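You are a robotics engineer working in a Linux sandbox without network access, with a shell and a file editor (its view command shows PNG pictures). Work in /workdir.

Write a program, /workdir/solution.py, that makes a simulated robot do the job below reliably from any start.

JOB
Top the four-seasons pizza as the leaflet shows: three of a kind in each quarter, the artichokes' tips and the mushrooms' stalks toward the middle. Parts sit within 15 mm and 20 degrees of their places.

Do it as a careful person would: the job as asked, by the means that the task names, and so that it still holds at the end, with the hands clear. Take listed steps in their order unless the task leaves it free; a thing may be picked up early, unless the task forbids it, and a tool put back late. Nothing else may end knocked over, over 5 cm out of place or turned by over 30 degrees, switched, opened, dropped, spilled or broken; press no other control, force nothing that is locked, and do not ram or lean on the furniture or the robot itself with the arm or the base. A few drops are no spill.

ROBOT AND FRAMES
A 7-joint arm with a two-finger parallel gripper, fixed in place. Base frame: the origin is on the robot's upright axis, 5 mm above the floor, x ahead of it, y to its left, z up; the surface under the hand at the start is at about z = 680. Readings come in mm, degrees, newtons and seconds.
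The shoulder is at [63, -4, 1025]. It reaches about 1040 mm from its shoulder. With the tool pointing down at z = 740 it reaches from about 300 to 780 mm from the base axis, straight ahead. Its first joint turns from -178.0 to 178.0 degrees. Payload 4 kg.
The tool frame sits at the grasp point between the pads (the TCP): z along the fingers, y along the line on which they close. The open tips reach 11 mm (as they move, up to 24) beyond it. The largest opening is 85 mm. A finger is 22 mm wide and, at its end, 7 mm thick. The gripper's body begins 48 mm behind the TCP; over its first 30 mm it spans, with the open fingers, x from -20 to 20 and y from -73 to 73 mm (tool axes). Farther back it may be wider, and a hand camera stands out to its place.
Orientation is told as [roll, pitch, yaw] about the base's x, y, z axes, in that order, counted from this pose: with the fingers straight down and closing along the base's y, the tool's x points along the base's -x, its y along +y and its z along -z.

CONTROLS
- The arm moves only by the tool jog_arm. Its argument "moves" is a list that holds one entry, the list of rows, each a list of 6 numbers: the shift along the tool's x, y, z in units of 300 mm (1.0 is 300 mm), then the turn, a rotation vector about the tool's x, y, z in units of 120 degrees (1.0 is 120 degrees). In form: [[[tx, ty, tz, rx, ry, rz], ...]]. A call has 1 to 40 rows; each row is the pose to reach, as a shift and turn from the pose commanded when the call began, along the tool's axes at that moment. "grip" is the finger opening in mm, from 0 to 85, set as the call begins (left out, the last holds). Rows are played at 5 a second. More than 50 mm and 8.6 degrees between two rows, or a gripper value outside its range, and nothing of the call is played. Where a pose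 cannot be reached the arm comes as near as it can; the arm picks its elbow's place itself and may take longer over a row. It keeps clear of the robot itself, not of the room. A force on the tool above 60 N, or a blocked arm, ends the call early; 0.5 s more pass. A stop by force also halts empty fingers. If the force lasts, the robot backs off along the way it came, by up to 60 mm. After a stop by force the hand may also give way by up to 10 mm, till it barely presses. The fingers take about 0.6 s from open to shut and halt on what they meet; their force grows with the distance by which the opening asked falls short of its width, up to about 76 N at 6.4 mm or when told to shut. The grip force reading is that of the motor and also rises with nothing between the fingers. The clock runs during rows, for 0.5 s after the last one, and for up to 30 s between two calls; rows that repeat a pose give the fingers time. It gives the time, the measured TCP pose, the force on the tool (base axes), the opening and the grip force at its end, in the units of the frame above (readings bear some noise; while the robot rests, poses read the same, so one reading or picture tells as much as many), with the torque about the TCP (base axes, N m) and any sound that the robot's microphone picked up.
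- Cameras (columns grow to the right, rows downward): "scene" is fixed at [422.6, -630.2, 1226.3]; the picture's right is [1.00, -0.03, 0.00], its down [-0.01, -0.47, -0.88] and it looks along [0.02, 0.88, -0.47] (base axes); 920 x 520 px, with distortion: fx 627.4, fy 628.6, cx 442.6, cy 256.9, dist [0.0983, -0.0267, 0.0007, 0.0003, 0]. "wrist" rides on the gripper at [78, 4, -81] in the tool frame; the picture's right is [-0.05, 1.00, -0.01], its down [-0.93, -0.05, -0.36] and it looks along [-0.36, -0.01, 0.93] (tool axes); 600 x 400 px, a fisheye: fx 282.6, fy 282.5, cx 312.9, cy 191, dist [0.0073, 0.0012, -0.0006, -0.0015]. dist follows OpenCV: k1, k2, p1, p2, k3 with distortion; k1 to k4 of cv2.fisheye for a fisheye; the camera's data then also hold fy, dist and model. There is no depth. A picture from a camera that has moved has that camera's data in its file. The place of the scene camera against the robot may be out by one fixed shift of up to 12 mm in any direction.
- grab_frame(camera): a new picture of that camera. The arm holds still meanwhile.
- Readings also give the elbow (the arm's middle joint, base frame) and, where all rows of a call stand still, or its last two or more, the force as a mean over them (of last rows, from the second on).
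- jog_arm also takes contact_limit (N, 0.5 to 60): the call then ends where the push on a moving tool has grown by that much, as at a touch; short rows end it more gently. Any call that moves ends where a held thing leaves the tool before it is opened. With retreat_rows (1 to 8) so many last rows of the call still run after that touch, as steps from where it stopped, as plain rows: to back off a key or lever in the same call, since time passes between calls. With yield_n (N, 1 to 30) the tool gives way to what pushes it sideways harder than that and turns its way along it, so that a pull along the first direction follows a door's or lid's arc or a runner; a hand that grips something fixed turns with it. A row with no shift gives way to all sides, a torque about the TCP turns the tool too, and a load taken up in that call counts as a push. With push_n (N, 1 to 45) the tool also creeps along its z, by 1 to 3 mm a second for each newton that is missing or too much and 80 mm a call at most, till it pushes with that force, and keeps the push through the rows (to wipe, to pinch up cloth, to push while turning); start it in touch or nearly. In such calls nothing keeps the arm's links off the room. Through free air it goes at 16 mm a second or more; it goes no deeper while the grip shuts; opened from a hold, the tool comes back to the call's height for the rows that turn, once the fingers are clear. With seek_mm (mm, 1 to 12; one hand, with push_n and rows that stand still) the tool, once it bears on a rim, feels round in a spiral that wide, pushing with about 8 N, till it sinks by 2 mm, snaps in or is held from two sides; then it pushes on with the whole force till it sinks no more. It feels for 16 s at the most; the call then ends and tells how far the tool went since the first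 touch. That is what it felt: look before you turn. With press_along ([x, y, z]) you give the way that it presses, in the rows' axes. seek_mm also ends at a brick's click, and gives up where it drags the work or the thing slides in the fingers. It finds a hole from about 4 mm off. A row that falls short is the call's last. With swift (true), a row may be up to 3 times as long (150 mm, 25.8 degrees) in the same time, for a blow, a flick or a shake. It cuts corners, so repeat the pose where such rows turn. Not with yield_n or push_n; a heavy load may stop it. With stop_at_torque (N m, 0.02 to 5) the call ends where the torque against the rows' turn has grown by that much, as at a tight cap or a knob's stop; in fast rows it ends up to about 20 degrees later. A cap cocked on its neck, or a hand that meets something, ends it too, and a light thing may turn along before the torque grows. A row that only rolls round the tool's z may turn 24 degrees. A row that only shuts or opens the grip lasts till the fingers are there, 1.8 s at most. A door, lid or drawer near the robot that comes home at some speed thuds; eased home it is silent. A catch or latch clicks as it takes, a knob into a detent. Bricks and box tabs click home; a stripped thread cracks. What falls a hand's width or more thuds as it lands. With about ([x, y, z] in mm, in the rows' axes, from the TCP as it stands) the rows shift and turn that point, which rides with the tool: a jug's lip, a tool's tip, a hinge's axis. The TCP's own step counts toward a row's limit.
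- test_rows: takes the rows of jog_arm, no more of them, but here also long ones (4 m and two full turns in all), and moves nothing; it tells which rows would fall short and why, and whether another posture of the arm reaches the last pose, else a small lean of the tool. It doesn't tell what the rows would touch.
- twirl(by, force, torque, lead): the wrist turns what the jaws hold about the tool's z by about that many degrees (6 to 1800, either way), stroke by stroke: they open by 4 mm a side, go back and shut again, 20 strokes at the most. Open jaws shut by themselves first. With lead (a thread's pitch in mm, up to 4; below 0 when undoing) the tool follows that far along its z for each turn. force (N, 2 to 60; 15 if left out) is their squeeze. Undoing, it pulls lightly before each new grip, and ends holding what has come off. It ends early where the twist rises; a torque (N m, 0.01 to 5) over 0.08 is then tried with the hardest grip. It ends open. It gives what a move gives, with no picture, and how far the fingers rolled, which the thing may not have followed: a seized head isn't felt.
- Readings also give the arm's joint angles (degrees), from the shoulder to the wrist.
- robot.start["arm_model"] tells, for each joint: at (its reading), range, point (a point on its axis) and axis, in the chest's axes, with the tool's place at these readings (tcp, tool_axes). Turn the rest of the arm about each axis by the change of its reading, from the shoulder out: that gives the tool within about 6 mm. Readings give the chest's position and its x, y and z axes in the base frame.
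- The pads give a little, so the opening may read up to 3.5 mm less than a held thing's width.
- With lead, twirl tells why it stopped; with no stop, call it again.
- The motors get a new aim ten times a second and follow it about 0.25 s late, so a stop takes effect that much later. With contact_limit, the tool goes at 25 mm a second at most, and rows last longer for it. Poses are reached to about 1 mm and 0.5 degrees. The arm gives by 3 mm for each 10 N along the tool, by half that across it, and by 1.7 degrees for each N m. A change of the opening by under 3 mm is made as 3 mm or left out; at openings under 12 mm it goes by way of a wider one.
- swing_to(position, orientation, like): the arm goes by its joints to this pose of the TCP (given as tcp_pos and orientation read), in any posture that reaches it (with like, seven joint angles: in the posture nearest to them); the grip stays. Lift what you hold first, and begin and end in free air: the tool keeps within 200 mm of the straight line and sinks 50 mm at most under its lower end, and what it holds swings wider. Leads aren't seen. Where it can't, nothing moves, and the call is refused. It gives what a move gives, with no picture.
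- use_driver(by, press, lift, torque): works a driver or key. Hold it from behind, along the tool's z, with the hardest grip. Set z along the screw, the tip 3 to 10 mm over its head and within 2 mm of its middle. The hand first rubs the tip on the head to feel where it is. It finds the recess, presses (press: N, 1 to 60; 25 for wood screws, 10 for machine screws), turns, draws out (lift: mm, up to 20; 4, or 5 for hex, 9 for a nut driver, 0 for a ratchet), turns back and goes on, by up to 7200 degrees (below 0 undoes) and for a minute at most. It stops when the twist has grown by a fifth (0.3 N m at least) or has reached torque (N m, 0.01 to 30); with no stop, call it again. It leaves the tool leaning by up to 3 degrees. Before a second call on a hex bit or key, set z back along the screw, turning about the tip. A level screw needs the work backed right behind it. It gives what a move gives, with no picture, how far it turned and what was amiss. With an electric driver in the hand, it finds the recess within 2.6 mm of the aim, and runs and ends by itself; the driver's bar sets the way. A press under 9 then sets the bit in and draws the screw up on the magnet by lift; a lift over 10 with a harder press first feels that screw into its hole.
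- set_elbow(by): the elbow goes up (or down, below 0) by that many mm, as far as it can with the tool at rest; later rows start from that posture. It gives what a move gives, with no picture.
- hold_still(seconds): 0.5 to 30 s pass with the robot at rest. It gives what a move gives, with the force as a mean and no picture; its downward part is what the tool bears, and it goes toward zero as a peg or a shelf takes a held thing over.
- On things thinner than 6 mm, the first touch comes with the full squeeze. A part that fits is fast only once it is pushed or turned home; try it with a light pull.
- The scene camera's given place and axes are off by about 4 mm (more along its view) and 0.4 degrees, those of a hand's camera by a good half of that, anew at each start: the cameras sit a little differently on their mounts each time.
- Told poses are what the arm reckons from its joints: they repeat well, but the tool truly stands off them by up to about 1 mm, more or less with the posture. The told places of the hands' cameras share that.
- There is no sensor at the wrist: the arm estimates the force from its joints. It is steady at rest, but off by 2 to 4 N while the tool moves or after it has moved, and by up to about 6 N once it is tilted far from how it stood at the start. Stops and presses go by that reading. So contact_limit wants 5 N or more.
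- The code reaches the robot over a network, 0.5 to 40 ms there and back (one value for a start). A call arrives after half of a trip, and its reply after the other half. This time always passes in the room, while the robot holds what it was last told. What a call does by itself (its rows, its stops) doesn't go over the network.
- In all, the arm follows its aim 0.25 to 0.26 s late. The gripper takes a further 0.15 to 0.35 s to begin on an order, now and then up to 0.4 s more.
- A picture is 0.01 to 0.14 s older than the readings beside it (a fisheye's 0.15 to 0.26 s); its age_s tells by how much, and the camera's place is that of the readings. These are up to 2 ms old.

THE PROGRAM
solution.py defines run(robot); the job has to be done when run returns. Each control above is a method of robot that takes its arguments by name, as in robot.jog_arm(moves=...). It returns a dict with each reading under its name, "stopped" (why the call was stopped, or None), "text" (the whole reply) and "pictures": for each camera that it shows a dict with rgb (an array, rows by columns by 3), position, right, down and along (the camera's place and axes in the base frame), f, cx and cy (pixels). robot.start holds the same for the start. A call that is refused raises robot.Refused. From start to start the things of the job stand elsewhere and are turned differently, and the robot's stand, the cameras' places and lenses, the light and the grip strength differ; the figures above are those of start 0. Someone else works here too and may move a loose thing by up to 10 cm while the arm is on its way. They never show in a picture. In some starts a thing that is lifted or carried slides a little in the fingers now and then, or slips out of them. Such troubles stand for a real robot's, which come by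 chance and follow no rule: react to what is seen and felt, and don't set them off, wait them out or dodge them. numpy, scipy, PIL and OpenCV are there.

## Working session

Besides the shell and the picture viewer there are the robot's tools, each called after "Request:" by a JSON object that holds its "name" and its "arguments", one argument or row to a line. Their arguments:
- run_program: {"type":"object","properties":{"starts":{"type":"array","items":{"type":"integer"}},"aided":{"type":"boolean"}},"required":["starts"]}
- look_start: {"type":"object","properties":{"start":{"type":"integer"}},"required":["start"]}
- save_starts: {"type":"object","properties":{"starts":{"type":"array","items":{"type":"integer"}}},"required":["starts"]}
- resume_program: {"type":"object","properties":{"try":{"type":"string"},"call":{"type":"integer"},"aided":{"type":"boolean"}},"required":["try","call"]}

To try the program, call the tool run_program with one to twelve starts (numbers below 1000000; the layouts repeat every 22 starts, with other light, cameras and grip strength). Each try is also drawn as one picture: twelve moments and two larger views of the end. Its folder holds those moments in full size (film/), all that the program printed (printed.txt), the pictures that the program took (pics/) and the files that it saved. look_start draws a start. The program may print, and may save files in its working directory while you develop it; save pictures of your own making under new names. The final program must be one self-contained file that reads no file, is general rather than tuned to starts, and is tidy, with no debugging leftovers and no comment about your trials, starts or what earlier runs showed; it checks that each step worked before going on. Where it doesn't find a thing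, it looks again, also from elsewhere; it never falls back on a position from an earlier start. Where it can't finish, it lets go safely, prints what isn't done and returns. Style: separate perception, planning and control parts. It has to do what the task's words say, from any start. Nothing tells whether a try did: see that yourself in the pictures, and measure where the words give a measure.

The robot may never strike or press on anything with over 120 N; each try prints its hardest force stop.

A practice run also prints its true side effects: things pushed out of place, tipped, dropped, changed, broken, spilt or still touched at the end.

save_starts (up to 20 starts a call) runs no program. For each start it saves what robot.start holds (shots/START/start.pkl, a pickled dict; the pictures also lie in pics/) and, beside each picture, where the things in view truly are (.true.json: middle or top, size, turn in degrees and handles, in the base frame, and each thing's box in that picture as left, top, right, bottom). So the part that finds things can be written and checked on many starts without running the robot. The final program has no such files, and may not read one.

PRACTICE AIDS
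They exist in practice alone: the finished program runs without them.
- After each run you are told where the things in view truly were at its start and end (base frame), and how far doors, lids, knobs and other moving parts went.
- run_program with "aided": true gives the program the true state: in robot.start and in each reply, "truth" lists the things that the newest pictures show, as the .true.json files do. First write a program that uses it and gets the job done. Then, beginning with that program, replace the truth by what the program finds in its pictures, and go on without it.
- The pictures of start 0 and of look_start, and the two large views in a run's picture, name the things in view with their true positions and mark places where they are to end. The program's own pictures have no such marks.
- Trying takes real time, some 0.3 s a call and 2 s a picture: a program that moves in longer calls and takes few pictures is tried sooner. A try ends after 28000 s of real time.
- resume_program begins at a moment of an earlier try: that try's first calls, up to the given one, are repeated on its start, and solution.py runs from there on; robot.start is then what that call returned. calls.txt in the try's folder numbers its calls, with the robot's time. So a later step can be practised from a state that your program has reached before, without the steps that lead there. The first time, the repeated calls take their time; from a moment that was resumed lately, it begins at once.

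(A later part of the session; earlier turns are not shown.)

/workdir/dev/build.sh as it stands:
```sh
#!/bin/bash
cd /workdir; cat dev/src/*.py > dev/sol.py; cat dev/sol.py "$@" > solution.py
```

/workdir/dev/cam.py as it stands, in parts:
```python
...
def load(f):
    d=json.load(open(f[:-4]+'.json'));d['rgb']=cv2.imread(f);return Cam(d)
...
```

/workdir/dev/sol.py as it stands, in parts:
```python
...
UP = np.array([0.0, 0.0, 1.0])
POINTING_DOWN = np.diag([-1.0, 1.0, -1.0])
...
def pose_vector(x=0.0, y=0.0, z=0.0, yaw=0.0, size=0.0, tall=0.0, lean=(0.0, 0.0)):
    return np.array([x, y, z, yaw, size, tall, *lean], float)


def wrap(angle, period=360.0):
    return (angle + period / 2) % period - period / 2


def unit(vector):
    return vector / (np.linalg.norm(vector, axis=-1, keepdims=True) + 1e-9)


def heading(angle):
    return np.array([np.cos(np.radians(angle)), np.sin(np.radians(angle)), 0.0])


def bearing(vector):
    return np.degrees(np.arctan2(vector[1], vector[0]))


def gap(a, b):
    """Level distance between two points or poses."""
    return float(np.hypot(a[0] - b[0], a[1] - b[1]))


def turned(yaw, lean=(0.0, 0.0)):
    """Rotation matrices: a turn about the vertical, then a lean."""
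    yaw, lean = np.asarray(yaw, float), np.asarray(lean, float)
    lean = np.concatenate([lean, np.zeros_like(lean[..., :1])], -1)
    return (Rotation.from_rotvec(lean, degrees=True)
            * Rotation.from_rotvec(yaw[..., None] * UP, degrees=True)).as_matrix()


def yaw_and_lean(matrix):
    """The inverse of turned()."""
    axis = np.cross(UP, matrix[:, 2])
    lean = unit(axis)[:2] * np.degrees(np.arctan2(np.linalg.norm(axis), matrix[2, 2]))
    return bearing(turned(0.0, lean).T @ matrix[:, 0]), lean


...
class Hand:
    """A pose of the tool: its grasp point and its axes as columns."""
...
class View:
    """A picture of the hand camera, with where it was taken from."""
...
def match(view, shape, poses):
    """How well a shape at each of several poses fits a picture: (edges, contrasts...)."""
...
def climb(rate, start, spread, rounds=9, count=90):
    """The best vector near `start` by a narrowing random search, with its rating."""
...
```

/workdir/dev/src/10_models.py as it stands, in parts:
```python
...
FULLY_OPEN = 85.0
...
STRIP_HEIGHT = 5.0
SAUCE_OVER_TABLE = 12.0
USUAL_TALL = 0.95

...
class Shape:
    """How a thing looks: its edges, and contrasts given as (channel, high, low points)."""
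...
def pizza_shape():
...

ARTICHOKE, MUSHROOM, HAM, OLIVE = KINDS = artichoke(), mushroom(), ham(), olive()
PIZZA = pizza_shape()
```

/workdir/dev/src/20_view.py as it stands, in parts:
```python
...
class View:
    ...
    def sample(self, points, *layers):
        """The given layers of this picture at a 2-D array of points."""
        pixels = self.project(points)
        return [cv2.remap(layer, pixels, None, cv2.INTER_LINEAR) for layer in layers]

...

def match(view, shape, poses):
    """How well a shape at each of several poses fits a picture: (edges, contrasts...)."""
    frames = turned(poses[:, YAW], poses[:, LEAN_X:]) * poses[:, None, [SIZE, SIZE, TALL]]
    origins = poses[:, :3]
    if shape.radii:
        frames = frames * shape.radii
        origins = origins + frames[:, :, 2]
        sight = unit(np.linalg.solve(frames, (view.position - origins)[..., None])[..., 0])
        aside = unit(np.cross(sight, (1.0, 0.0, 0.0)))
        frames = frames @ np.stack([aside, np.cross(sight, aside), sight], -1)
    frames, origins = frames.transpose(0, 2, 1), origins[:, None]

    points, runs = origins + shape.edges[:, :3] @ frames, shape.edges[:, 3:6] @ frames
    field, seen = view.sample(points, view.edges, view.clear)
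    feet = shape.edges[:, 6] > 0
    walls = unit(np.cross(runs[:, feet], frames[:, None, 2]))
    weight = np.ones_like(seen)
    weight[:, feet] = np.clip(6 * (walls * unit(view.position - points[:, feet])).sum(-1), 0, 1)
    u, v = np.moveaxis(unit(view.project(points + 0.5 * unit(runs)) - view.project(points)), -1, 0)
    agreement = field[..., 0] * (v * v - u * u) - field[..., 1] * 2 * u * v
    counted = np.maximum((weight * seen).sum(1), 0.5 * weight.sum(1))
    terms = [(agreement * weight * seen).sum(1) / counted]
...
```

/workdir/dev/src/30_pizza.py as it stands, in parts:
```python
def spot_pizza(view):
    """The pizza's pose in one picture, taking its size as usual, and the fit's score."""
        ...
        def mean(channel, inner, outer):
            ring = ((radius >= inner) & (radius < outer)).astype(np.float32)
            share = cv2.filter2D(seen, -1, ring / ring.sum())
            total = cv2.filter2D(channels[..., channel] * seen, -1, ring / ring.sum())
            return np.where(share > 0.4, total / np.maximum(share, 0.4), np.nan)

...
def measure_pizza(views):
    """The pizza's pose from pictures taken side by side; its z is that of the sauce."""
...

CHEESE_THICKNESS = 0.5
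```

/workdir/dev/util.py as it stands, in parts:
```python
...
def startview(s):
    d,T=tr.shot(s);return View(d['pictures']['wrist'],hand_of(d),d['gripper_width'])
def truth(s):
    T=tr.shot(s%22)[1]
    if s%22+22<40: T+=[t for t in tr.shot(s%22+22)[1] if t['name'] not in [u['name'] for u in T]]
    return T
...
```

```bash
cd /workdir; python3 - <<'E'
s=open('dev/src/10_models.py').read()
s=s.replace('''ARTICHOKE, MUSHROOM, HAM''','''def pads_shape():
    """The edges of the open finger pads, about the grasp point of a hand pointing down."""
    near, far, inner, seam, outer, tip, back = -10.3, 8.8, 41.8, 44.6, 49.6, -7.6, 27.2
    lines = np.array([((near, outer, back), (near, outer, tip)),
                      ((near, seam, back), (near, seam, tip)),
                      ((near, inner, tip), (near, outer, tip)),
                      ((near, seam, back), (near, outer, back)),
                      ((near, inner, tip), (far, inner, tip)),
                      ((far, inner, tip), (far, inner, back))])
    return Shape(np.array([np.r_[a + share * (b - a), unit(b - a), 0]
                           for a, b in np.r_[lines, lines * (1, -1, 1)]
                           for share in np.linspace(0.15, 0.85, 8)]), [])


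ARTICHOKE, MUSHROOM, HAM''').replace("PIZZA = pizza_shape()\n","PIZZA = pizza_shape()\nPADS = pads_shape()\n").replace("SAUCE_OVER_TABLE = 12.0\n","CHEESE_THICKNESS = 0.5\nSAUCE_OVER_TABLE = 12.0\n")
open('dev/src/10_models.py','w').write(s)
s=open('dev/src/30_pizza.py').read()
s=s.replace("CHEESE_THICKNESS = 0.5\n\n\n","")
s='''def mount_error(views):
    """How far the camera sits from its told place (tool axes), judged by the open fingers."""
    def rate(errors):
        total = 0
        for view in views:
            yaw, lean = yaw_and_lean(view.hand.axes @ POINTING_DOWN)
            poses = np.tile(pose_vector(*view.hand.point, yaw, 1, 1, lean), (len(errors), 1))
            poses[:, :3] -= errors @ view.hand.axes.T
            total = total + match(view, PADS, poses)[:, 0]
        return total

    errors = np.array(list(itertools.product(range(-6, 7), range(-6, 7), range(-9, 10))), float)
    return climb(rate, errors[rate(errors).argmax()], np.full(3, 0.6))[0]


'''+s
open('dev/src/30_pizza.py','w').write(s)
E
cat > dev/src/50_arm_model.py <<'E'
# ----------------------------------------------------------------------------------------
# Planning
# ----------------------------------------------------------------------------------------

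ROW_MM = 42.0
ROW_DEGREES = 7.5
WRIST_TURN_LIMIT = 160.0


def hand_at(point, yaw, lean=(0.0, 0.0)):
    return Hand(np.asarray(point, float), turned(yaw, lean) @ POINTING_DOWN)


def turn_between(a, b):
    """The rotation vector, in the axes of hand `a`, that turns it into `b`."""
    return Rotation.from_matrix(a.axes.T @ b.axes).as_rotvec(degrees=True)


def eased_shares(length):
    """Shares of a way that is `length` full rows long, with a slow first and last row."""
    steps = np.r_[0.4, np.ones(max(0, int(np.ceil(length - 0.8)))), 0.4]
    return np.cumsum(steps) / steps.sum()


class Reach:
    """What the arm can reach with its elbow straight up."""

    def __init__(self, start):
        model = start["arm_model"]
        points = np.array([*model["point"], model["tcp"]]) + start["chest position"]
        self.shoulder = np.r_[points[0, :2], points[1, 2]]
        self.upper, self.fore, self.hand = np.linalg.norm(np.diff(points[1::2], axis=0), axis=1)

    def outward(self, point):
        """The bearing of a point from the shoulder."""
        return bearing(point[:2] - self.shoulder[:2])

    def wrist(self, hand):
        return hand.point - self.hand * hand.axes[:, 2]

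    def joints(self, hand):
        """The seven joint angles, and the direction of the forearm."""
        line = self.wrist(hand) - self.shoulder
        span, upper, fore = np.linalg.norm(line), self.upper, self.fore
        raised, bend = np.arccos(np.clip([(upper ** 2 + span ** 2 - fore ** 2) / (2 * upper * span),
                                          (span ** 2 - upper ** 2 - fore ** 2) / (2 * upper * fore)],
                                         -1, 1))
        tilt = np.arccos(line[2] / span) - raised
        out, left = heading(bearing(line)), heading(bearing(line) + 90)
        sine, cosine = np.sin(tilt + bend), np.cos(tilt + bend)
        forearm = np.array([out * cosine - UP * sine, left, out * sine + UP * cosine])
        local = forearm @ hand.axes
        flex = np.copysign(np.arccos(np.clip(local[2, 2], -1, 1)), local[0, 2])
        roll = -np.arctan(local[1, 2] / (local[0, 2] + 1e-9)) if abs(local[1, 2]) > 0.05 else 0.0
        twist = np.arctan2(local[1, 0] - local[0, 1], local[0, 0] + local[1, 1])
        angles = np.degrees([tilt, 0, bend, roll, flex, np.pi - twist - roll])
        return np.r_[bearing(line), wrap(angles)], forearm[2]

    def strain(self, hand):
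        """0 for a pose within easy reach, whatever the last joint's angle; else more."""
        _, _, _, bend, roll, flex, _ = self.joints(hand)[0]
        stretch = np.linalg.norm(self.wrist(hand) - self.shoulder) - (self.upper + self.fore - 14)
        return sum(max(0.0, over) for over in (stretch, bend - 141, abs(flex) - 111, abs(roll) - 70))

    def allows(self, hand):
        return self.strain(hand) == 0 and abs(self.joints(hand)[0][6]) < WRIST_TURN_LIMIT

    def eased(self, hand):
        """The same pose, leant toward or away from the shoulder as far as its reach needs."""
        if self.strain(hand) == 0:
            return hand
        axis = heading(self.outward(hand.point) + 90)[:2]
        tried = []
        for angle in itertools.chain.from_iterable((-a, a) for a in range(2, 56, 2)):
            tried.append(Hand(hand.point, turned(0.0, axis * angle) @ hand.axes))
            if self.strain(tried[-1]) == 0:
                return tried[-1]
        return min(tried, key=self.strain)

    def line(self, start, goal):
        """Poses along a straight way, turning the way round that the last joint allows."""
        (yaw, lean), (end_yaw, end_lean) = (yaw_and_lean(hand.axes @ POINTING_DOWN)
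                                            for hand in (start, goal))
        change = self.joints(goal)[0] - self.joints(start)[0]
        turn = change[0] + change[6] + wrap(end_yaw - yaw - change[0] - change[6])
        shift, leaning = goal.point - start.point, end_lean - lean
        length = max(np.linalg.norm(shift) / ROW_MM, np.hypot(turn, np.hypot(*leaning)) / ROW_DEGREES)
        if length < 0.01:
            return []
        return [self.eased(hand_at(start.point + s * shift, yaw + s * turn, lean + s * leaning))
                for s in eased_shares(length)[:-1]] + [goal]


E
cat > dev/src/70_arm.py <<'E'
# ----------------------------------------------------------------------------------------
# Control
# ----------------------------------------------------------------------------------------

ROWS_PER_CALL = 40
TOUCH_FORCE = 5.5


class Interrupted(Exception):
    """A move ended early."""


class Arm:
    """The robot's controls, in poses of the base frame."""

    def __init__(self, robot):
        self.robot = robot
        self.reading = robot.start
        self.commanded = self.hand
        self.asked_opening = FULLY_OPEN
        self.mount_error = np.zeros(3)

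    @property
    def hand(self):
        turn = Rotation.from_euler("xyz", self.reading["orientation"], degrees=True)
        return Hand(np.array(self.reading["tcp_pos"], float), turn.as_matrix() @ POINTING_DOWN)

    @property
    def opening(self):
        return float(self.reading["gripper_width"])

    @property
    def grip_force(self):
        return float(self.reading["grasp_force"])

    @property
    def joints(self):
        return np.array(self.reading["joint angles"], float)

    def look(self):
        picture = self.robot.grab_frame(camera="wrist")["pictures"]["wrist"]
        return View(picture, self.hand, self.opening, self.mount_error)

    def follow(self, path, opening=None, rest=2, **limits):
        """Go through the poses and rest for some rows. False if a call ended early."""
        poses = [self.commanded]
        for goal in path:
            last = poses[-1]
            shift, turn = goal.point - last.point, turn_between(last, goal)
            count = int(max(np.linalg.norm(shift) / 47, np.linalg.norm(turn) / 8.2)) + 1
            poses += [Hand(last.point + s * shift,
                           last.axes @ Rotation.from_rotvec(s * turn, degrees=True).as_matrix())
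                      for s in np.arange(1, count + 1) / count]
        poses = poses[1:] + poses[-1:] * rest
        if opening is not None:
            self.asked_opening = limits["grip"] = float(np.clip(opening, 0, FULLY_OPEN))
        now, later = poses[:ROWS_PER_CALL], poses[ROWS_PER_CALL:]
        origin = self.commanded
        rows = [np.r_[origin.axes.T @ (pose.point - origin.point) / 300,
                      turn_between(origin, pose) / 120].tolist() for pose in now]
        if not self._arrived(self.robot.jog_arm(moves=[rows], **limits), now[-1]):
            return False
        limits.pop("grip", None)
        return not later or self.follow(later, rest=0, **limits)

    def swing(self, goal, joints):
        """Go to a pose by the joints, into the given posture. False if that isn't done."""
        angles = Rotation.from_matrix(goal.axes @ POINTING_DOWN).as_euler("xyz", degrees=True)
        try:
            reading = self.robot.swing_to(position=goal.point.tolist(), orientation=angles.tolist(),
                                          like=joints.tolist())
        except self.robot.Refused:
            return False
        return self._arrived(reading, goal)

    def _arrived(self, reading, goal):
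        self.reading = reading
        astray = (np.linalg.norm(self.hand.point - goal.point) > 6
                  or np.linalg.norm(turn_between(self.hand, goal)) > 3)
        self.commanded = self.hand if reading["stopped"] or astray else goal
        return not reading["stopped"]


E
cat > dev/hook_collect.py <<'E'
def run(robot):
    import pickle
    arm=Arm(robot);reach=Reach(robot.start);log=open('log.txt','w',buffering=1);D={}
    def note(g): print(np.round(arm.hand.point-g.point,1),np.round(turn_between(arm.hand,g),1),arm.joints,np.round(reach.joints(g)[0]),arm.reading['stopped'],file=log)
    def go(g): arm.follow(reach.line(arm.commanded,g));note(g);return arm.look()
    v0=View(robot.start['pictures']['wrist'],arm.hand,arm.opening)
    mount=v0.hand.axes.T@(v0.position-v0.hand.point)
    def cam(c,yaw,pitch=0):
        h=hand_at(c,yaw,heading(yaw+90)[:2]*pitch)
        for _ in range(3): h=reach.eased(Hand(c-h.axes@mount,h.axes))
        return h
    pz,sc=spot_pizza(v0);out=reach.outward(pz)
    side=1 if arm.joints[6]>0 else -1
    arm.follow([reach.eased(Hand(np.r_[arm.hand.point[:2],pz[Z]+360],arm.hand.axes))])
    yaw=out-90*side;al=heading(out+90)
    g=cam(pz[:3]+UP*450-al*55-heading(yaw)*40,yaw,12);print(arm.swing(g,reach.joints(g)[0]),file=log);note(g)
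    a=go(g);b=go(cam(pz[:3]+UP*450+al*55-heading(yaw)*40,yaw,12))
    arm.mount_error=e=mount_error([v0,a,b])
    for v in(v0,a,b):v.position+=v.hand.axes@e
    pz,sc=measure_pizza([a,b]);D['first']=[v0,a,b];D['pz']=pz;D['e']=e;D['pass']=[]
    for off,sg in((-30,-1),(170,1)):
        L=[]
        for t in np.arange(-495,496,55)*sg:
            c=pz[:3]+UP*450+al*t+heading(out)*off
            r=gap(c,reach.shoulder);c[:2]-=unit(c[:2]-reach.shoulder[:2])*max(0,r-660)
            L.append(go(cam(c,yaw+(reach.outward(c)-out)*.5,12)))
        D['pass'].append(L)
    go(cam(pz[:3]+UP*450,yaw,12))
    D['close']=[go(cam(pz[:3]+UP*250+al*t-heading(yaw)*25,yaw,12)) for t in(-45,45)]
    def plain(x):
        if isinstance(x,View):return {**{k:x.__dict__[k] for k in('rgb','opening','position','axes','focal','centre','lens')},'hand':(x.hand.point,x.hand.axes)}
        if isinstance(x,list):return [plain(y) for y in x]
        return x
    pickle.dump({k:plain(v) for k,v in D.items()},open('data.pkl','wb'))
    print(np.round(pz,2),round(sc,2),np.round(e,1))
E
cat >> dev/util.py <<'E'
def revive(x):
    if isinstance(x,dict) and 'rgb' in x:
        v=View.__new__(View);v.__dict__.update(x);v.hand=Hand(*x['hand']);return v
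    if isinstance(x,dict):return {k:revive(y) for k,y in x.items()}
    if isinstance(x,list):return [revive(y) for y in x]
    return x
def data(s): return revive(pickle.load(open(sorted(glob.glob(f'/workdir/runs/*_start{s}/data.pkl'))[-1],'rb')))
E
dev/build.sh dev/hook_collect.py; df -h /workdir | tail -1
```

```text
/dev/vda        252G  1.6G   80G   2% /
```

Request:
{"name": "run_program", "arguments": {
  "starts": [5,8],
  "aided": true
}}

```text
start 5: the program ran to its end; ended at 83 s after 88 calls; force stops 0; side effects: none; picture: runs/007_start5/film.png
truly, at the start (base frame, mm): artichoke quarter middle [519.0, 425.0, 731.0], turned 80.0 degrees; artichoke quarter middle [496.0, 157.0, 735.0], turned -144.0 degrees; artichoke quarter middle [536.0, 128.0, 735.0], turned -72.0 degrees; mushroom slice middle [537.0, -487.0, 731.0], turned -139.0 degrees; mushroom slice middle [217.0, -319.0, 731.0], turned -66.0 degrees; mushroom slice middle [327.0, 211.0, 731.0], turned 159.0 degrees; ham rose middle [662.0, 230.0, 733.0], turned -92.0 degrees; ham rose middle [597.0, -268.0, 733.0], turned 25.0 degrees; ham rose middle [700.0, 79.0, 733.0], turned 132.0 degrees; olive middle [349.0, -543.0, 734.0], turned -141.0 degrees; olive middle [602.0, -338.0, 734.0], turned -77.0 degrees; olive middle [419.0, -451.0, 739.0], turned 126.0 degrees; pizza base middle [459.0, -86.0, 738.0], turned -50.0 degrees; pizza tin middle [459.0, -86.0, 732.0], turned -50.0 degrees; artichoke dish middle [489.0, 142.0, 732.0], turned -106.0 degrees; mushroom dish middle [393.0, -321.0, 732.0], turned -103.0 degrees
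truly, at the end (base frame, mm): artichoke quarter middle [519.0, 425.0, 731.0], turned 80.0 degrees; artichoke quarter middle [496.0, 157.0, 735.0], turned -144.0 degrees; artichoke quarter middle [536.0, 128.0, 735.0], turned -72.0 degrees; mushroom slice middle [537.0, -487.0, 731.0], turned -139.0 degrees; mushroom slice middle [217.0, -319.0, 731.0], turned -66.0 degrees; mushroom slice middle [327.0, 211.0, 731.0], turned 159.0 degrees; ham rose middle [662.0, 230.0, 733.0], turned -92.0 degrees; ham rose middle [597.0, -268.0, 733.0], turned 25.0 degrees; ham rose middle [700.0, 79.0, 733.0], turned 132.0 degrees; olive middle [349.0, -543.0, 734.0], turned -141.0 degrees; olive middle [602.0, -338.0, 734.0], turned -77.0 degrees; olive middle [419.0, -451.0, 739.0], turned 126.0 degrees; pizza base middle [459.0, -86.0, 738.0], turned -50.0 degrees; pizza tin middle [459.0, -86.0, 732.0], turned -50.0 degrees; artichoke dish middle [489.0, 142.0, 732.0], turned -106.0 degrees; mushroom dish middle [393.0, -321.0, 732.0], turned -103.0 degrees
[455.08 -84.34 726.18  40.33   0.93   0.95   0.     0.  ] 0.8 [-1.5 -6.3  9.6]

start 8: the program ran to its end; ended at 81 s after 88 calls; force stops 0; side effects: none; picture: runs/007_start8/film.png
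truly, at the start (base frame, mm): artichoke quarter middle [358.0, 474.0, 696.0], turned 98.0 degrees; artichoke quarter middle [503.0, 573.0, 692.0], turned -123.0 degrees; artichoke quarter middle [406.0, 528.0, 696.0], turned -104.0 degrees; mushroom slice middle [483.0, 8.0, 692.0], turned -136.0 degrees; mushroom slice middle [694.0, 140.0, 696.0], turned 146.0 degrees; mushroom slice middle [772.0, 202.0, 692.0], turned 95.0 degrees; ham rose middle [167.0, 639.0, 694.0], turned -7.0 degrees; ham rose middle [380.0, 629.0, 698.0], turned -153.0 degrees; ham rose middle [845.0, 148.0, 694.0], turned 17.0 degrees; olive middle [103.0, 598.0, 696.0], turned 12.0 degrees; olive middle [697.0, -141.0, 696.0], turned -51.0 degrees; olive middle [895.0, 24.0, 696.0], turned -84.0 degrees; pizza base middle [515.0, 293.0, 699.0], turned -21.0 degrees; pizza tin middle [515.0, 293.0, 694.0], turned -21.0 degrees; mushroom dish middle [646.0, 98.0, 692.0], turned -57.0 degrees; artichoke dish middle [377.0, 473.0, 692.0], turned -46.0 degrees
truly, at the end (base frame, mm): artichoke quarter middle [358.0, 474.0, 696.0], turned 98.0 degrees; artichoke quarter middle [503.0, 573.0, 692.0], turned -123.0 degrees; artichoke quarter middle [406.0, 528.0, 696.0], turned -104.0 degrees; mushroom slice middle [483.0, 8.0, 692.0], turned -136.0 degrees; mushroom slice middle [694.0, 140.0, 696.0], turned 146.0 degrees; mushroom slice middle [772.0, 202.0, 692.0], turned 95.0 degrees; ham rose middle [167.0, 639.0, 694.0], turned -7.0 degrees; ham rose middle [380.0, 629.0, 698.0], turned -153.0 degrees; ham rose middle [845.0, 148.0, 694.0], turned 17.0 degrees; olive middle [103.0, 598.0, 696.0], turned 12.0 degrees; olive middle [697.0, -141.0, 696.0], turned -51.0 degrees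; olive middle [895.0, 24.0, 696.0], turned -84.0 degrees; pizza base middle [515.0, 293.0, 699.0], turned -21.0 degrees; pizza tin middle [515.0, 293.0, 694.0], turned -21.0 degrees; artichoke dish middle [377.0, 473.0, 692.0], turned -46.0 degrees; mushroom dish middle [646.0, 98.0, 692.0], turned -57.0 degrees
[515.59 289.2  706.75  68.95   0.91   0.95   0.     0.  ] 0.77 [-1.9  0.  -8. ]
```

```bash
cd /workdir; awk 'NR<4||NR%6==0' runs/007_start5/log.txt | tr -s ' '; python3 - <<'E'
s=open('dev/src/20_view.py').read()
s=s.replace('def match(view, shape, poses):','def match(view, shape, poses, mask=None):').replace("field, seen = view.sample(points, view.edges, view.clear)","field, seen = view.sample(points, view.edges, view.clear if mask is None else mask)")
open('dev/src/20_view.py','w').write(s)
s=open('dev/src/30_pizza.py').read()
s=s.replace("match(view, PADS, poses)[:, 0]","match(view, PADS, poses, np.ones(view.rgb.shape[:2], np.float32))[:, 0]")
open('dev/src/30_pizza.py','w').write(s)
E
python3 - <<'E'
import sys;sys.path.insert(0,'dev')
from util import *
D=np.load('dev/padD.npy')
E=np.array([mount_error([startview(s)])@POINTING_DOWN for s in range(40)])+D
print(E.mean(0),E.std(0),abs(E).max(0))
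for s in(5,8):
    d=data(s);print([mount_error([v])+d['e'] for v in d['first']][:1],D[s])
    for v in d['first']+d['close']:v.position-=v.hand.axes@d['e']
    e=mount_error(d['first']);print(e)
    for v in d['first']+d['close']:v.position+=v.hand.axes@e
    print(measure_pizza(d['first']),measure_pizza(d['close']),[t for t in truth(s) if t['name']=='pizza base'])
E
dev/build.sh dev/hook_collect.py
```

```text
True
[-0.3 -0.6 -0.1] [ 0. 0.1 -0.2] [-29.4 17.9 1. 83.3 -11.7 82.7 109.9] [-30. 18. 0. 83. -12. 83. 110.] None
[ 0.1 -0.5 -0.4] [ 0. 0.1 -0. ] [-29.4 18. 1. 83.3 -11.7 82.7 110. ] [-30. 18. 0. 83. -12. 83. 110.] None
[-0.5 0.3 -0.5] [ 0.2 0.1 -0.1] [ 18. 33.7 -16.5 56.3 -2.1 87. 71. ] [ 26. 33. 0. 56. -12. 88. 77.] None
[-0.6 0.4 -0.6] [-0.1 -0.1 0.2] [-19.7 12. -8.1 88.1 -10.4 82. 99.7] [-13. 12. 0. 88. -12. 82. 101.] None
[ 0.2 0.3 -0.5] [-0.1 0.1 -0.2] [-50.8 23.4 8.7 71.9 -13.5 91.3 122. ] [-56. 24. 0. 72. -10. 91. 119.] None
[ 0.3 0.2 -0.8] [ 0.2 -0. -0.2] [-60.3 46.8 9.2 30.5 -20.8 83.7 124. ] [-63. 47. 0. 30. -13. 83. 122.] None
[-0.4 0.5 -0.7] [ 0.1 -0.2 0.1] [-37. 48.6 9.1 26.7 -19.2 107.1 108.1] [-39. 49. 0. 26. -12. 107. 106.] None
[-0.1 0.3 -0.4] [0.1 0.1 0.1] [ -5.8 42.5 5.3 38.7 -15.7 99.7 93.1] [ -7. 43. 0. 38. -12. 99. 91.] None
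[-0.1 0.4 -1.3] [ 0.2 0.1 -0.3] [ 19.4 49.5 4.7 25.2 -15.9 101.1 78.1] [ 18. 50. 0. 24. -12. 102. 77.] None
[-0.01  0.01  0.03] [0.04 0.03 0.08] [0.1  0.07 0.3 ]
[array([-0.22, -0.72, -1.23])] [-0.24  0.68 -0.91]
[-0.2  -0.82 -1.34]
(array([459.97, -86.27, 735.53,  40.5 ,   0.94,   0.95,   0.  ,   0.  ]), 0.8023191754603121) (array([459.78, -86.52, 738.23,  40.54,   0.93,   0.95,   0.  ,   0.  ]), 0.8203508432907154) [{'name': 'pizza base', 'centre': [459.0, -86.0, 738.0], 'size': [270.0, 270.0, 19.0], 'yaw': -50.0, 'tilt': 0, 'foot_top_z': [729.0, 748.0], 'box': [206, 50, 389, 222]}]
[array([-0.53,  0.74,  0.07])] [-0.63 -0.72  0.23]
[-0.45  0.68  0.3 ]
(array([514.58, 292.28, 699.31,  69.01,   0.91,   0.95,   0.  ,   0.  ]), 0.7796970068498781) (array([514.82, 292.4 , 699.48,  69.09,   0.91,   0.95,   0.  ,   0.  ]), 0.7894181468782189) [{'name': 'pizza base', 'centre': [515.0, 293.0, 699.0], 'size': [265.0, 265.0, 19.0], 'yaw': -21.0, 'tilt': 0, 'foot_top_z': [690.0, 709.0], 'box': [192, 37, 423, 254]}]
```

Request:
{"name": "run_program", "arguments": {
  "starts": [1,2,4,7,9,11,13,16,19,20],
  "aided": true
}}

```text
start 1: the program ran to its end; ended at 84 s after 88 calls; force stops 0; side effects: none; picture: runs/008_start1/film.png
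truly, at the start (base frame, mm): artichoke quarter middle [370.0, 297.0, 800.0], turned 123.0 degrees; artichoke quarter middle [622.0, 314.0, 796.0], turned 27.0 degrees; artichoke quarter middle [613.0, -432.0, 796.0], turned -64.0 degrees; mushroom slice middle [686.0, 430.0, 795.0], turned -69.0 degrees; mushroom slice middle [297.0, 570.0, 795.0], turned 174.0 degrees; mushroom slice middle [530.0, -177.0, 800.0], turned -140.0 degrees; ham rose middle [692.0, -330.0, 797.0], turned 58.0 degrees; ham rose middle [248.0, 294.0, 797.0], turned 176.0 degrees; ham rose middle [764.0, -253.0, 797.0], turned 67.0 degrees; olive middle [458.0, -428.0, 799.0], turned 20.0 degrees; olive middle [397.0, 612.0, 799.0], turned 65.0 degrees; olive middle [283.0, -163.0, 799.0], turned 41.0 degrees; pizza base middle [461.0, 58.0, 802.0], turned -33.0 degrees; pizza tin middle [461.0, 58.0, 797.0], turned -33.0 degrees; mushroom dish middle [471.0, -206.0, 797.0], turned -81.0 degrees; pizza leaflet middle [768.0, 30.0, 925.0], turned -89.0 degrees
truly, at the end (base frame, mm): artichoke quarter middle [370.0, 297.0, 800.0], turned 123.0 degrees; artichoke quarter middle [622.0, 314.0, 796.0], turned 27.0 degrees; artichoke quarter middle [613.0, -432.0, 796.0], turned -64.0 degrees; mushroom slice middle [686.0, 430.0, 795.0], turned -69.0 degrees; mushroom slice middle [297.0, 570.0, 795.0], turned 174.0 degrees; mushroom slice middle [530.0, -177.0, 800.0], turned -140.0 degrees; ham rose middle [692.0, -330.0, 797.0], turned 58.0 degrees; ham rose middle [248.0, 294.0, 797.0], turned 176.0 degrees; ham rose middle [764.0, -253.0, 797.0], turned 67.0 degrees; olive middle [458.0, -428.0, 799.0], turned 20.0 degrees; olive middle [397.0, 612.0, 799.0], turned 65.0 degrees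; olive middle [283.0, -163.0, 799.0], turned 41.0 degrees; pizza base middle [461.0, 58.0, 802.0], turned -33.0 degrees; pizza tin middle [461.0, 58.0, 797.0], turned -33.0 degrees; artichoke dish middle [436.0, 314.0, 797.0], turned -84.0 degrees; pizza leaflet middle [768.0, 30.0, 925.0], turned -89.0 degrees
[460.08  58.63 801.27  57.31   0.92   0.95   0.     0.  ] 0.82 [ 0.1 -2.   0.4]

start 2: the program ran to its end; ended at 81 s after 88 calls; force stops 0; side effects: none; picture: runs/008_start2/film.png
truly, at the start (base frame, mm): artichoke quarter middle [598.0, 529.0, 740.0], turned -10.0 degrees; artichoke quarter middle [338.0, 314.0, 740.0], turned 124.0 degrees; artichoke quarter middle [569.0, -197.0, 740.0], turned 119.0 degrees; mushroom slice middle [363.0, 424.0, 740.0], turned 179.0 degrees; mushroom slice middle [554.0, -308.0, 740.0], turned 0.0 degrees; mushroom slice middle [378.0, -372.0, 740.0], turned -166.0 degrees; ham rose middle [650.0, -331.0, 742.0], turned 176.0 degrees; ham rose middle [323.0, -277.0, 745.0], turned 28.0 degrees; ham rose middle [485.0, -294.0, 745.0], turned 140.0 degrees; olive middle [624.0, 427.0, 747.0], turned 129.0 degrees; olive middle [688.0, 303.0, 743.0], turned -44.0 degrees; olive middle [259.0, -111.0, 743.0], turned 151.0 degrees; sealed water bottle middle [423.0, 671.0, 838.0], turned 32.0 degrees
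truly, at the end (base frame, mm): artichoke quarter middle [598.0, 529.0, 740.0], turned -10.0 degrees; artichoke quarter middle [338.0, 314.0, 740.0], turned 124.0 degrees; artichoke quarter middle [569.0, -197.0, 740.0], turned 119.0 degrees; mushroom slice middle [363.0, 424.0, 740.0], turned 179.0 degrees; mushroom slice middle [554.0, -308.0, 740.0], turned 0.0 degrees; mushroom slice middle [378.0, -372.0, 740.0], turned -166.0 degrees; ham rose middle [650.0, -331.0, 742.0], turned 176.0 degrees; ham rose middle [323.0, -277.0, 745.0], turned 28.0 degrees; ham rose middle [485.0, -294.0, 745.0], turned 140.0 degrees; olive middle [624.0, 427.0, 747.0], turned 129.0 degrees; olive middle [688.0, 303.0, 743.0], turned -44.0 degrees; olive middle [259.0, -111.0, 743.0], turned 151.0 degrees; pizza base middle [458.0, 65.0, 747.0], turned -107.0 degrees; pizza tin middle [458.0, 65.0, 741.0], turned -107.0 degrees; artichoke dish middle [517.0, 299.0, 740.0], turned -103.0 degrees; mushroom dish middle [423.0, -162.0, 740.0], turned -97.0 degrees
[460.44  64.55 745.87  73.62   1.01   0.95   0.     0.  ] 0.79 [-1.2 -2.8 -4.6]

start 4: the program ran to its end; ended at 80 s after 88 calls; force stops 0; side effects: none; picture: runs/008_start4/film.png
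truly, at the start (base frame, mm): artichoke quarter middle [91.0, 443.0, 718.0], turned -157.0 degrees; artichoke quarter middle [772.0, 222.0, 718.0], turned -41.0 degrees; artichoke quarter middle [809.0, 352.0, 718.0], turned 64.0 degrees; mushroom slice middle [743.0, 187.0, 717.0], turned -113.0 degrees; mushroom slice middle [520.0, 301.0, 721.0], turned -95.0 degrees; mushroom slice middle [679.0, 373.0, 717.0], turned 147.0 degrees; ham rose middle [266.0, 703.0, 720.0], turned -21.0 degrees; ham rose middle [-130.0, 636.0, 720.0], turned 47.0 degrees; ham rose middle [147.0, 820.0, 720.0], turned 121.0 degrees; olive middle [517.0, 52.0, 725.0], turned -178.0 degrees; olive middle [-69.0, 576.0, 721.0], turned -170.0 degrees; olive middle [7.0, 480.0, 721.0], turned 79.0 degrees; olive dish middle [562.0, 118.0, 718.0], turned -37.0 degrees; mushroom dish middle [502.0, 263.0, 718.0], turned -58.0 degrees
truly, at the end (base frame, mm): artichoke quarter middle [91.0, 443.0, 718.0], turned -157.0 degrees; artichoke quarter middle [772.0, 222.0, 718.0], turned -41.0 degrees; artichoke quarter middle [809.0, 352.0, 718.0], turned 64.0 degrees; mushroom slice middle [743.0, 187.0, 717.0], turned -113.0 degrees; mushroom slice middle [520.0, 301.0, 721.0], turned -95.0 degrees; mushroom slice middle [679.0, 373.0, 717.0], turned 147.0 degrees; ham rose middle [266.0, 703.0, 720.0], turned -21.0 degrees; ham rose middle [-130.0, 636.0, 720.0], turned 47.0 degrees; ham rose middle [147.0, 820.0, 720.0], turned 121.0 degrees; olive middle [517.0, 52.0, 725.0], turned -178.0 degrees; olive middle [-69.0, 576.0, 721.0], turned -170.0 degrees; olive middle [7.0, 480.0, 721.0], turned 79.0 degrees; pizza base middle [325.0, 433.0, 725.0], turned -56.0 degrees; pizza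 tin middle [325.0, 433.0, 719.0], turned -56.0 degrees; artichoke dish middle [144.0, 594.0, 718.0], turned -40.0 degrees; mushroom dish middle [502.0, 263.0, 718.0], turned -58.0 degrees
[322.82 434.03 724.08  34.38   0.94   0.95   0.     0.  ] 0.83 [-1.4 -0.9  0.7]

start 7: the program ran to its end; ended at 81 s after 88 calls; force stops 0; side effects: none; picture: runs/008_start7/film.png
truly, at the start (base frame, mm): artichoke quarter middle [62.0, 457.0, 843.0], turned 159.0 degrees; artichoke quarter middle [229.0, 538.0, 847.0], turned 68.0 degrees; artichoke quarter middle [274.0, 780.0, 843.0], turned -46.0 degrees; mushroom slice middle [482.0, 101.0, 847.0], turned 64.0 degrees; mushroom slice middle [558.0, 52.0, 847.0], turned 124.0 degrees; mushroom slice middle [599.0, 256.0, 847.0], turned -117.0 degrees; ham rose middle [539.0, 171.0, 849.0], turned -146.0 degrees; ham rose middle [-38.0, 550.0, 845.0], turned -18.0 degrees; ham rose middle [646.0, 80.0, 849.0], turned 172.0 degrees; olive middle [169.0, 742.0, 850.0], turned -128.0 degrees; olive middle [744.0, 88.0, 846.0], turned -71.0 degrees; olive middle [675.0, 344.0, 846.0], turned -109.0 degrees; pizza base middle [375.0, 384.0, 850.0], turned -57.0 degrees; artichoke dish middle [213.0, 559.0, 844.0], turned -42.0 degrees; pizza tin middle [375.0, 384.0, 844.0], turned -57.0 degrees; olive dish middle [106.0, 653.0, 844.0], turned 139.0 degrees
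truly, at the end (base frame, mm): artichoke quarter middle [62.0, 457.0, 843.0], turned 159.0 degrees; artichoke quarter middle [229.0, 538.0, 847.0], turned 68.0 degrees; artichoke quarter middle [274.0, 780.0, 843.0], turned -46.0 degrees; mushroom slice middle [482.0, 101.0, 847.0], turned 64.0 degrees; mushroom slice middle [558.0, 52.0, 847.0], turned 124.0 degrees; mushroom slice middle [599.0, 256.0, 847.0], turned -117.0 degrees; ham rose middle [539.0, 171.0, 849.0], turned -146.0 degrees; ham rose middle [-38.0, 550.0, 845.0], turned -18.0 degrees; ham rose middle [646.0, 80.0, 849.0], turned 172.0 degrees; olive middle [169.0, 742.0, 850.0], turned -128.0 degrees; olive middle [744.0, 88.0, 846.0], turned -71.0 degrees; olive middle [675.0, 344.0, 846.0], turned -109.0 degrees; pizza base middle [375.0, 384.0, 850.0], turned -57.0 degrees; pizza tin middle [375.0, 384.0, 844.0], turned -57.0 degrees; artichoke dish middle [213.0, 559.0, 844.0], turned -42.0 degrees; mushroom dish middle [527.0, 194.0, 844.0], turned -42.0 degrees
[373.53 386.02 850.02  32.9    1.     0.95   0.     0.  ] 0.85 [ 1.5 -1.9 -2.3]

start 9: the program ran to its end; ended at 81 s after 88 calls; force stops 0; side effects: none; picture: runs/008_start9/film.png
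truly, at the start (base frame, mm): artichoke quarter middle [571.0, 582.0, 844.0], turned 180.0 degrees; artichoke quarter middle [309.0, -263.0, 844.0], turned 74.0 degrees; artichoke quarter middle [349.0, 359.0, 844.0], turned 150.0 degrees; mushroom slice middle [398.0, -375.0, 844.0], turned 93.0 degrees; mushroom slice middle [450.0, -165.0, 849.0], turned 159.0 degrees; mushroom slice middle [721.0, 302.0, 844.0], turned -167.0 degrees; ham rose middle [367.0, 454.0, 846.0], turned -85.0 degrees; ham rose middle [406.0, -298.0, 851.0], turned -11.0 degrees; ham rose middle [526.0, 554.0, 846.0], turned -28.0 degrees; olive middle [540.0, -376.0, 848.0], turned -147.0 degrees; olive middle [434.0, 469.0, 853.0], turned -167.0 degrees; olive middle [640.0, -183.0, 848.0], turned -128.0 degrees; artichoke dish middle [526.0, 331.0, 845.0], turned -89.0 degrees; olive dish middle [527.0, 462.0, 845.0], turned -90.0 degrees; pizza base middle [523.0, 84.0, 852.0], turned -60.0 degrees; pizza tin middle [523.0, 84.0, 846.0], turned -60.0 degrees
truly, at the end (base frame, mm): artichoke quarter middle [571.0, 582.0, 844.0], turned 180.0 degrees; artichoke quarter middle [309.0, -263.0, 844.0], turned 74.0 degrees; artichoke quarter middle [349.0, 359.0, 844.0], turned 150.0 degrees; mushroom slice middle [398.0, -375.0, 844.0], turned 93.0 degrees; mushroom slice middle [450.0, -165.0, 849.0], turned 159.0 degrees; mushroom slice middle [721.0, 302.0, 844.0], turned -167.0 degrees; ham rose middle [367.0, 454.0, 846.0], turned -85.0 degrees; ham rose middle [406.0, -298.0, 851.0], turned -11.0 degrees; ham rose middle [526.0, 554.0, 846.0], turned -28.0 degrees; olive middle [540.0, -376.0, 848.0], turned -147.0 degrees; olive middle [434.0, 469.0, 853.0], turned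 -167.0 degrees; olive middle [640.0, -183.0, 848.0], turned -128.0 degrees; pizza base middle [523.0, 84.0, 852.0], turned -60.0 degrees; pizza tin middle [523.0, 84.0, 846.0], turned -60.0 degrees; artichoke dish middle [526.0, 331.0, 845.0], turned -89.0 degrees; mushroom dish middle [491.0, -155.0, 845.0], turned -96.0 degrees
[520.7   83.9  852.1   30.11   1.08   0.95   0.     0.  ] 0.82 [ 1.3 -2.5 -2.6]

start 11: the program ran to its end; ended at 81 s after 88 calls; force stops 0; side effects: none; picture: runs/008_start11/film.png
truly, at the start (base frame, mm): artichoke quarter middle [649.0, 388.0, 825.0], turned -157.0 degrees; artichoke quarter middle [677.0, 623.0, 821.0], turned 53.0 degrees; artichoke quarter middle [364.0, 365.0, 821.0], turned 132.0 degrees; mushroom slice middle [645.0, -346.0, 821.0], turned 90.0 degrees; mushroom slice middle [455.0, 714.0, 821.0], turned 110.0 degrees; mushroom slice middle [664.0, -136.0, 825.0], turned -2.0 degrees; ham rose middle [348.0, 461.0, 823.0], turned -167.0 degrees; ham rose middle [422.0, -129.0, 823.0], turned 151.0 degrees; ham rose middle [766.0, -155.0, 823.0], turned 179.0 degrees; olive middle [674.0, -221.0, 829.0], turned -158.0 degrees; olive middle [299.0, 579.0, 825.0], turned 159.0 degrees; olive middle [444.0, -258.0, 825.0], turned 58.0 degrees; pizza base middle [552.0, 156.0, 829.0], turned -91.0 degrees; pizza tin middle [552.0, 156.0, 823.0], turned -91.0 degrees; mushroom dish middle [596.0, -125.0, 822.0], turned -82.0 degrees
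truly, at the end (base frame, mm): artichoke quarter middle [649.0, 388.0, 825.0], turned -157.0 degrees; artichoke quarter middle [677.0, 623.0, 821.0], turned 53.0 degrees; artichoke quarter middle [364.0, 365.0, 821.0], turned 132.0 degrees; mushroom slice middle [645.0, -346.0, 821.0], turned 90.0 degrees; mushroom slice middle [455.0, 714.0, 821.0], turned 110.0 degrees; mushroom slice middle [664.0, -136.0, 825.0], turned -2.0 degrees; ham rose middle [348.0, 461.0, 823.0], turned -167.0 degrees; ham rose middle [422.0, -129.0, 823.0], turned 151.0 degrees; ham rose middle [766.0, -155.0, 823.0], turned 179.0 degrees; olive middle [674.0, -221.0, 829.0], turned -158.0 degrees; olive middle [299.0, 579.0, 825.0], turned 159.0 degrees; olive middle [444.0, -258.0, 825.0], turned 58.0 degrees; pizza base middle [552.0, 156.0, 829.0], turned -91.0 degrees; pizza tin middle [552.0, 156.0, 823.0], turned -91.0 degrees; artichoke dish middle [558.0, 418.0, 822.0], turned -90.0 degrees; mushroom dish middle [596.0, -125.0, 822.0], turned -82.0 degrees
[ 5.4977e+02  1.5655e+02  8.2799e+02 -8.2000e-01  9.7000e-01  9.5000e-01
  0.0000e+00  0.0000e+00] 0.83 [-0.9 -0.1  1.5]

start 13: the program ran to its end; ended at 82 s after 88 calls; force stops 0; side effects: none; picture: runs/008_start13/film.png
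truly, at the start (base frame, mm): artichoke quarter middle [463.0, 553.0, 732.0], turned -126.0 degrees; artichoke quarter middle [269.0, 413.0, 736.0], turned -114.0 degrees; artichoke quarter middle [136.0, 408.0, 732.0], turned 173.0 degrees; mushroom slice middle [551.0, 55.0, 736.0], turned -64.0 degrees; mushroom slice middle [173.0, 587.0, 732.0], turned 71.0 degrees; mushroom slice middle [773.0, -84.0, 732.0], turned -71.0 degrees; ham rose middle [749.0, 153.0, 734.0], turned 41.0 degrees; ham rose middle [205.0, 315.0, 734.0], turned -145.0 degrees; ham rose middle [170.0, 516.0, 738.0], turned 135.0 degrees; olive middle [563.0, -189.0, 735.0], turned -32.0 degrees; olive middle [714.0, -40.0, 739.0], turned -130.0 degrees; olive middle [520.0, -48.0, 735.0], turned 38.0 degrees; mushroom dish middle [619.0, 86.0, 733.0], turned -61.0 degrees; olive dish middle [647.0, -63.0, 733.0], turned -56.0 degrees; pizza base middle [435.0, 243.0, 739.0], turned -112.0 degrees; pizza tin middle [435.0, 243.0, 733.0], turned -112.0 degrees
truly, at the end (base frame, mm): artichoke quarter middle [463.0, 553.0, 732.0], turned -126.0 degrees; artichoke quarter middle [269.0, 413.0, 736.0], turned -114.0 degrees; artichoke quarter middle [136.0, 408.0, 732.0], turned 173.0 degrees; mushroom slice middle [551.0, 55.0, 736.0], turned -64.0 degrees; mushroom slice middle [173.0, 587.0, 732.0], turned 71.0 degrees; mushroom slice middle [773.0, -84.0, 732.0], turned -71.0 degrees; ham rose middle [749.0, 153.0, 734.0], turned 41.0 degrees; ham rose middle [205.0, 315.0, 734.0], turned -145.0 degrees; ham rose middle [170.0, 516.0, 738.0], turned 135.0 degrees; olive middle [563.0, -189.0, 735.0], turned -32.0 degrees; olive middle [714.0, -40.0, 739.0], turned -130.0 degrees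; olive middle [520.0, -48.0, 735.0], turned 38.0 degrees; pizza base middle [435.0, 243.0, 739.0], turned -112.0 degrees; pizza tin middle [435.0, 243.0, 733.0], turned -112.0 degrees; artichoke dish middle [321.0, 453.0, 733.0], turned -54.0 degrees; mushroom dish middle [619.0, 86.0, 733.0], turned -61.0 degrees
[435.41 243.21 738.23  68.15   0.97   0.95   0.     0.  ] 0.82 [-1.6 -2.1  4.3]

start 16: the program ran to its end; ended at 82 s after 88 calls; force stops 0; side effects: none; picture: runs/008_start16/film.png
truly, at the start (base frame, mm): artichoke quarter middle [455.0, 379.0, 804.0], turned 119.0 degrees; artichoke quarter middle [615.0, 585.0, 800.0], turned -103.0 degrees; artichoke quarter middle [755.0, -179.0, 800.0], turned -108.0 degrees; mushroom slice middle [409.0, 493.0, 804.0], turned -87.0 degrees; mushroom slice middle [690.0, 337.0, 799.0], turned 28.0 degrees; mushroom slice middle [523.0, 522.0, 804.0], turned -97.0 degrees; ham rose middle [562.0, -113.0, 806.0], turned 70.0 degrees; ham rose middle [505.0, -157.0, 806.0], turned 75.0 degrees; ham rose middle [406.0, 608.0, 801.0], turned -62.0 degrees; olive middle [750.0, -97.0, 803.0], turned 6.0 degrees; olive middle [417.0, -199.0, 803.0], turned 41.0 degrees; olive middle [407.0, -242.0, 803.0], turned -97.0 degrees; artichoke dish middle [482.0, 366.0, 801.0], turned -96.0 degrees; pizza base middle [527.0, 106.0, 806.0], turned -25.0 degrees; pizza tin middle [527.0, 106.0, 801.0], turned -25.0 degrees
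truly, at the end (base frame, mm): artichoke quarter middle [455.0, 379.0, 804.0], turned 119.0 degrees; artichoke quarter middle [615.0, 585.0, 800.0], turned -103.0 degrees; artichoke quarter middle [755.0, -179.0, 800.0], turned -108.0 degrees; mushroom slice middle [409.0, 493.0, 804.0], turned -87.0 degrees; mushroom slice middle [690.0, 337.0, 799.0], turned 28.0 degrees; mushroom slice middle [523.0, 522.0, 804.0], turned -97.0 degrees; ham rose middle [562.0, -113.0, 806.0], turned 70.0 degrees; ham rose middle [505.0, -157.0, 806.0], turned 75.0 degrees; ham rose middle [406.0, 608.0, 801.0], turned -62.0 degrees; olive middle [750.0, -97.0, 803.0], turned 6.0 degrees; olive middle [417.0, -199.0, 803.0], turned 41.0 degrees; olive middle [407.0, -242.0, 803.0], turned -97.0 degrees; pizza base middle [527.0, 106.0, 806.0], turned -25.0 degrees; pizza tin middle [527.0, 106.0, 801.0], turned -25.0 degrees; artichoke dish middle [482.0, 366.0, 801.0], turned -96.0 degrees; mushroom dish middle [566.0, -134.0, 801.0], turned -84.0 degrees
[528.06 106.2  806.04  65.36   1.05   0.95   0.     0.  ] 0.84 [ 0.6 -0.8 -4.2]

start 19: the program ran to its end; ended at 80 s after 88 calls; force stops 0; side effects: none; picture: runs/008_start19/film.png
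truly, at the start (base frame, mm): artichoke quarter middle [477.0, 29.0, 788.0], turned 65.0 degrees; artichoke quarter middle [529.0, -61.0, 792.0], turned 19.0 degrees; artichoke quarter middle [628.0, -170.0, 792.0], turned -89.0 degrees; mushroom slice middle [453.0, -674.0, 787.0], turned 121.0 degrees; mushroom slice middle [262.0, -456.0, 792.0], turned 8.0 degrees; mushroom slice middle [662.0, -32.0, 792.0], turned 140.0 degrees; ham rose middle [720.0, 93.0, 789.0], turned -176.0 degrees; ham rose middle [382.0, -503.0, 794.0], turned 135.0 degrees; ham rose middle [777.0, -115.0, 789.0], turned 13.0 degrees; olive middle [164.0, -653.0, 791.0], turned -125.0 degrees; olive middle [99.0, -507.0, 791.0], turned -125.0 degrees; olive middle [429.0, -607.0, 791.0], turned -65.0 degrees; pizza base middle [440.0, -308.0, 795.0], turned -129.0 degrees; pizza tin middle [440.0, -308.0, 789.0], turned -129.0 degrees; mushroom dish middle [317.0, -498.0, 788.0], turned -118.0 degrees; olive dish middle [233.0, -599.0, 788.0], turned -126.0 degrees
truly, at the end (base frame, mm): artichoke quarter middle [477.0, 29.0, 788.0], turned 65.0 degrees; artichoke quarter middle [529.0, -61.0, 792.0], turned 19.0 degrees; artichoke quarter middle [628.0, -170.0, 792.0], turned -89.0 degrees; mushroom slice middle [453.0, -674.0, 787.0], turned 121.0 degrees; mushroom slice middle [262.0, -456.0, 792.0], turned 8.0 degrees; mushroom slice middle [662.0, -32.0, 792.0], turned 140.0 degrees; ham rose middle [720.0, 93.0, 789.0], turned -176.0 degrees; ham rose middle [382.0, -503.0, 794.0], turned 135.0 degrees; ham rose middle [777.0, -115.0, 789.0], turned 13.0 degrees; olive middle [164.0, -653.0, 791.0], turned -125.0 degrees; olive middle [99.0, -507.0, 791.0], turned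 -125.0 degrees; olive middle [429.0, -607.0, 791.0], turned -65.0 degrees; pizza base middle [440.0, -308.0, 795.0], turned -129.0 degrees; pizza tin middle [440.0, -308.0, 789.0], turned -129.0 degrees; artichoke dish middle [576.0, -123.0, 788.0], turned -133.0 degrees; ham dish middle [652.0, -27.0, 788.0], turned -131.0 degrees
[ 439.35 -306.82  792.76   51.44    1.03    0.95    0.      0.  ] 0.81 [ 1.4  1.8 -4. ]

start 20: the program ran to its end; ended at 82 s after 88 calls; force stops 0; side effects: none; picture: runs/008_start20/film.png
truly, at the start (base frame, mm): artichoke quarter middle [501.0, -609.0, 676.0], turned -71.0 degrees; artichoke quarter middle [767.0, 46.0, 676.0], turned 40.0 degrees; artichoke quarter middle [675.0, 98.0, 676.0], turned 99.0 degrees; mushroom slice middle [18.0, -564.0, 675.0], turned -120.0 degrees; mushroom slice middle [209.0, -457.0, 679.0], turned -116.0 degrees; mushroom slice middle [459.0, 73.0, 675.0], turned -103.0 degrees; ham rose middle [66.0, -535.0, 677.0], turned -36.0 degrees; ham rose middle [180.0, -587.0, 681.0], turned -25.0 degrees; ham rose middle [348.0, -753.0, 677.0], turned 176.0 degrees; olive middle [772.0, -59.0, 679.0], turned -66.0 degrees; olive middle [531.0, 54.0, 683.0], turned 131.0 degrees; olive middle [684.0, -145.0, 679.0], turned 96.0 degrees; artichoke dish middle [531.0, -84.0, 677.0], turned -120.0 degrees; pizza leaflet middle [707.0, -374.0, 805.0], turned -121.0 degrees; olive dish middle [625.0, 17.0, 677.0], turned 53.0 degrees; pizza base middle [405.0, -309.0, 682.0], turned -141.0 degrees
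truly, at the end (base frame, mm): artichoke quarter middle [501.0, -609.0, 676.0], turned -71.0 degrees; artichoke quarter middle [767.0, 46.0, 676.0], turned 40.0 degrees; artichoke quarter middle [675.0, 98.0, 676.0], turned 99.0 degrees; mushroom slice middle [18.0, -564.0, 675.0], turned -120.0 degrees; mushroom slice middle [209.0, -457.0, 679.0], turned -116.0 degrees; mushroom slice middle [459.0, 73.0, 675.0], turned -103.0 degrees; ham rose middle [66.0, -535.0, 677.0], turned -36.0 degrees; ham rose middle [180.0, -587.0, 681.0], turned -25.0 degrees; ham rose middle [348.0, -753.0, 677.0], turned 176.0 degrees; olive middle [772.0, -59.0, 679.0], turned -66.0 degrees; olive middle [531.0, 54.0, 683.0], turned 131.0 degrees; olive middle [684.0, -145.0, 679.0], turned 96.0 degrees; pizza base middle [405.0, -309.0, 682.0], turned -141.0 degrees; pizza tin middle [405.0, -309.0, 677.0], turned -141.0 degrees; artichoke dish middle [531.0, -84.0, 677.0], turned -120.0 degrees; pizza leaflet middle [707.0, -374.0, 805.0], turned -121.0 degrees
[ 404.53 -311.15  679.86   39.08    0.89    0.95    0.      0.  ] 0.82 [-2.9 -1.   3.8]
```

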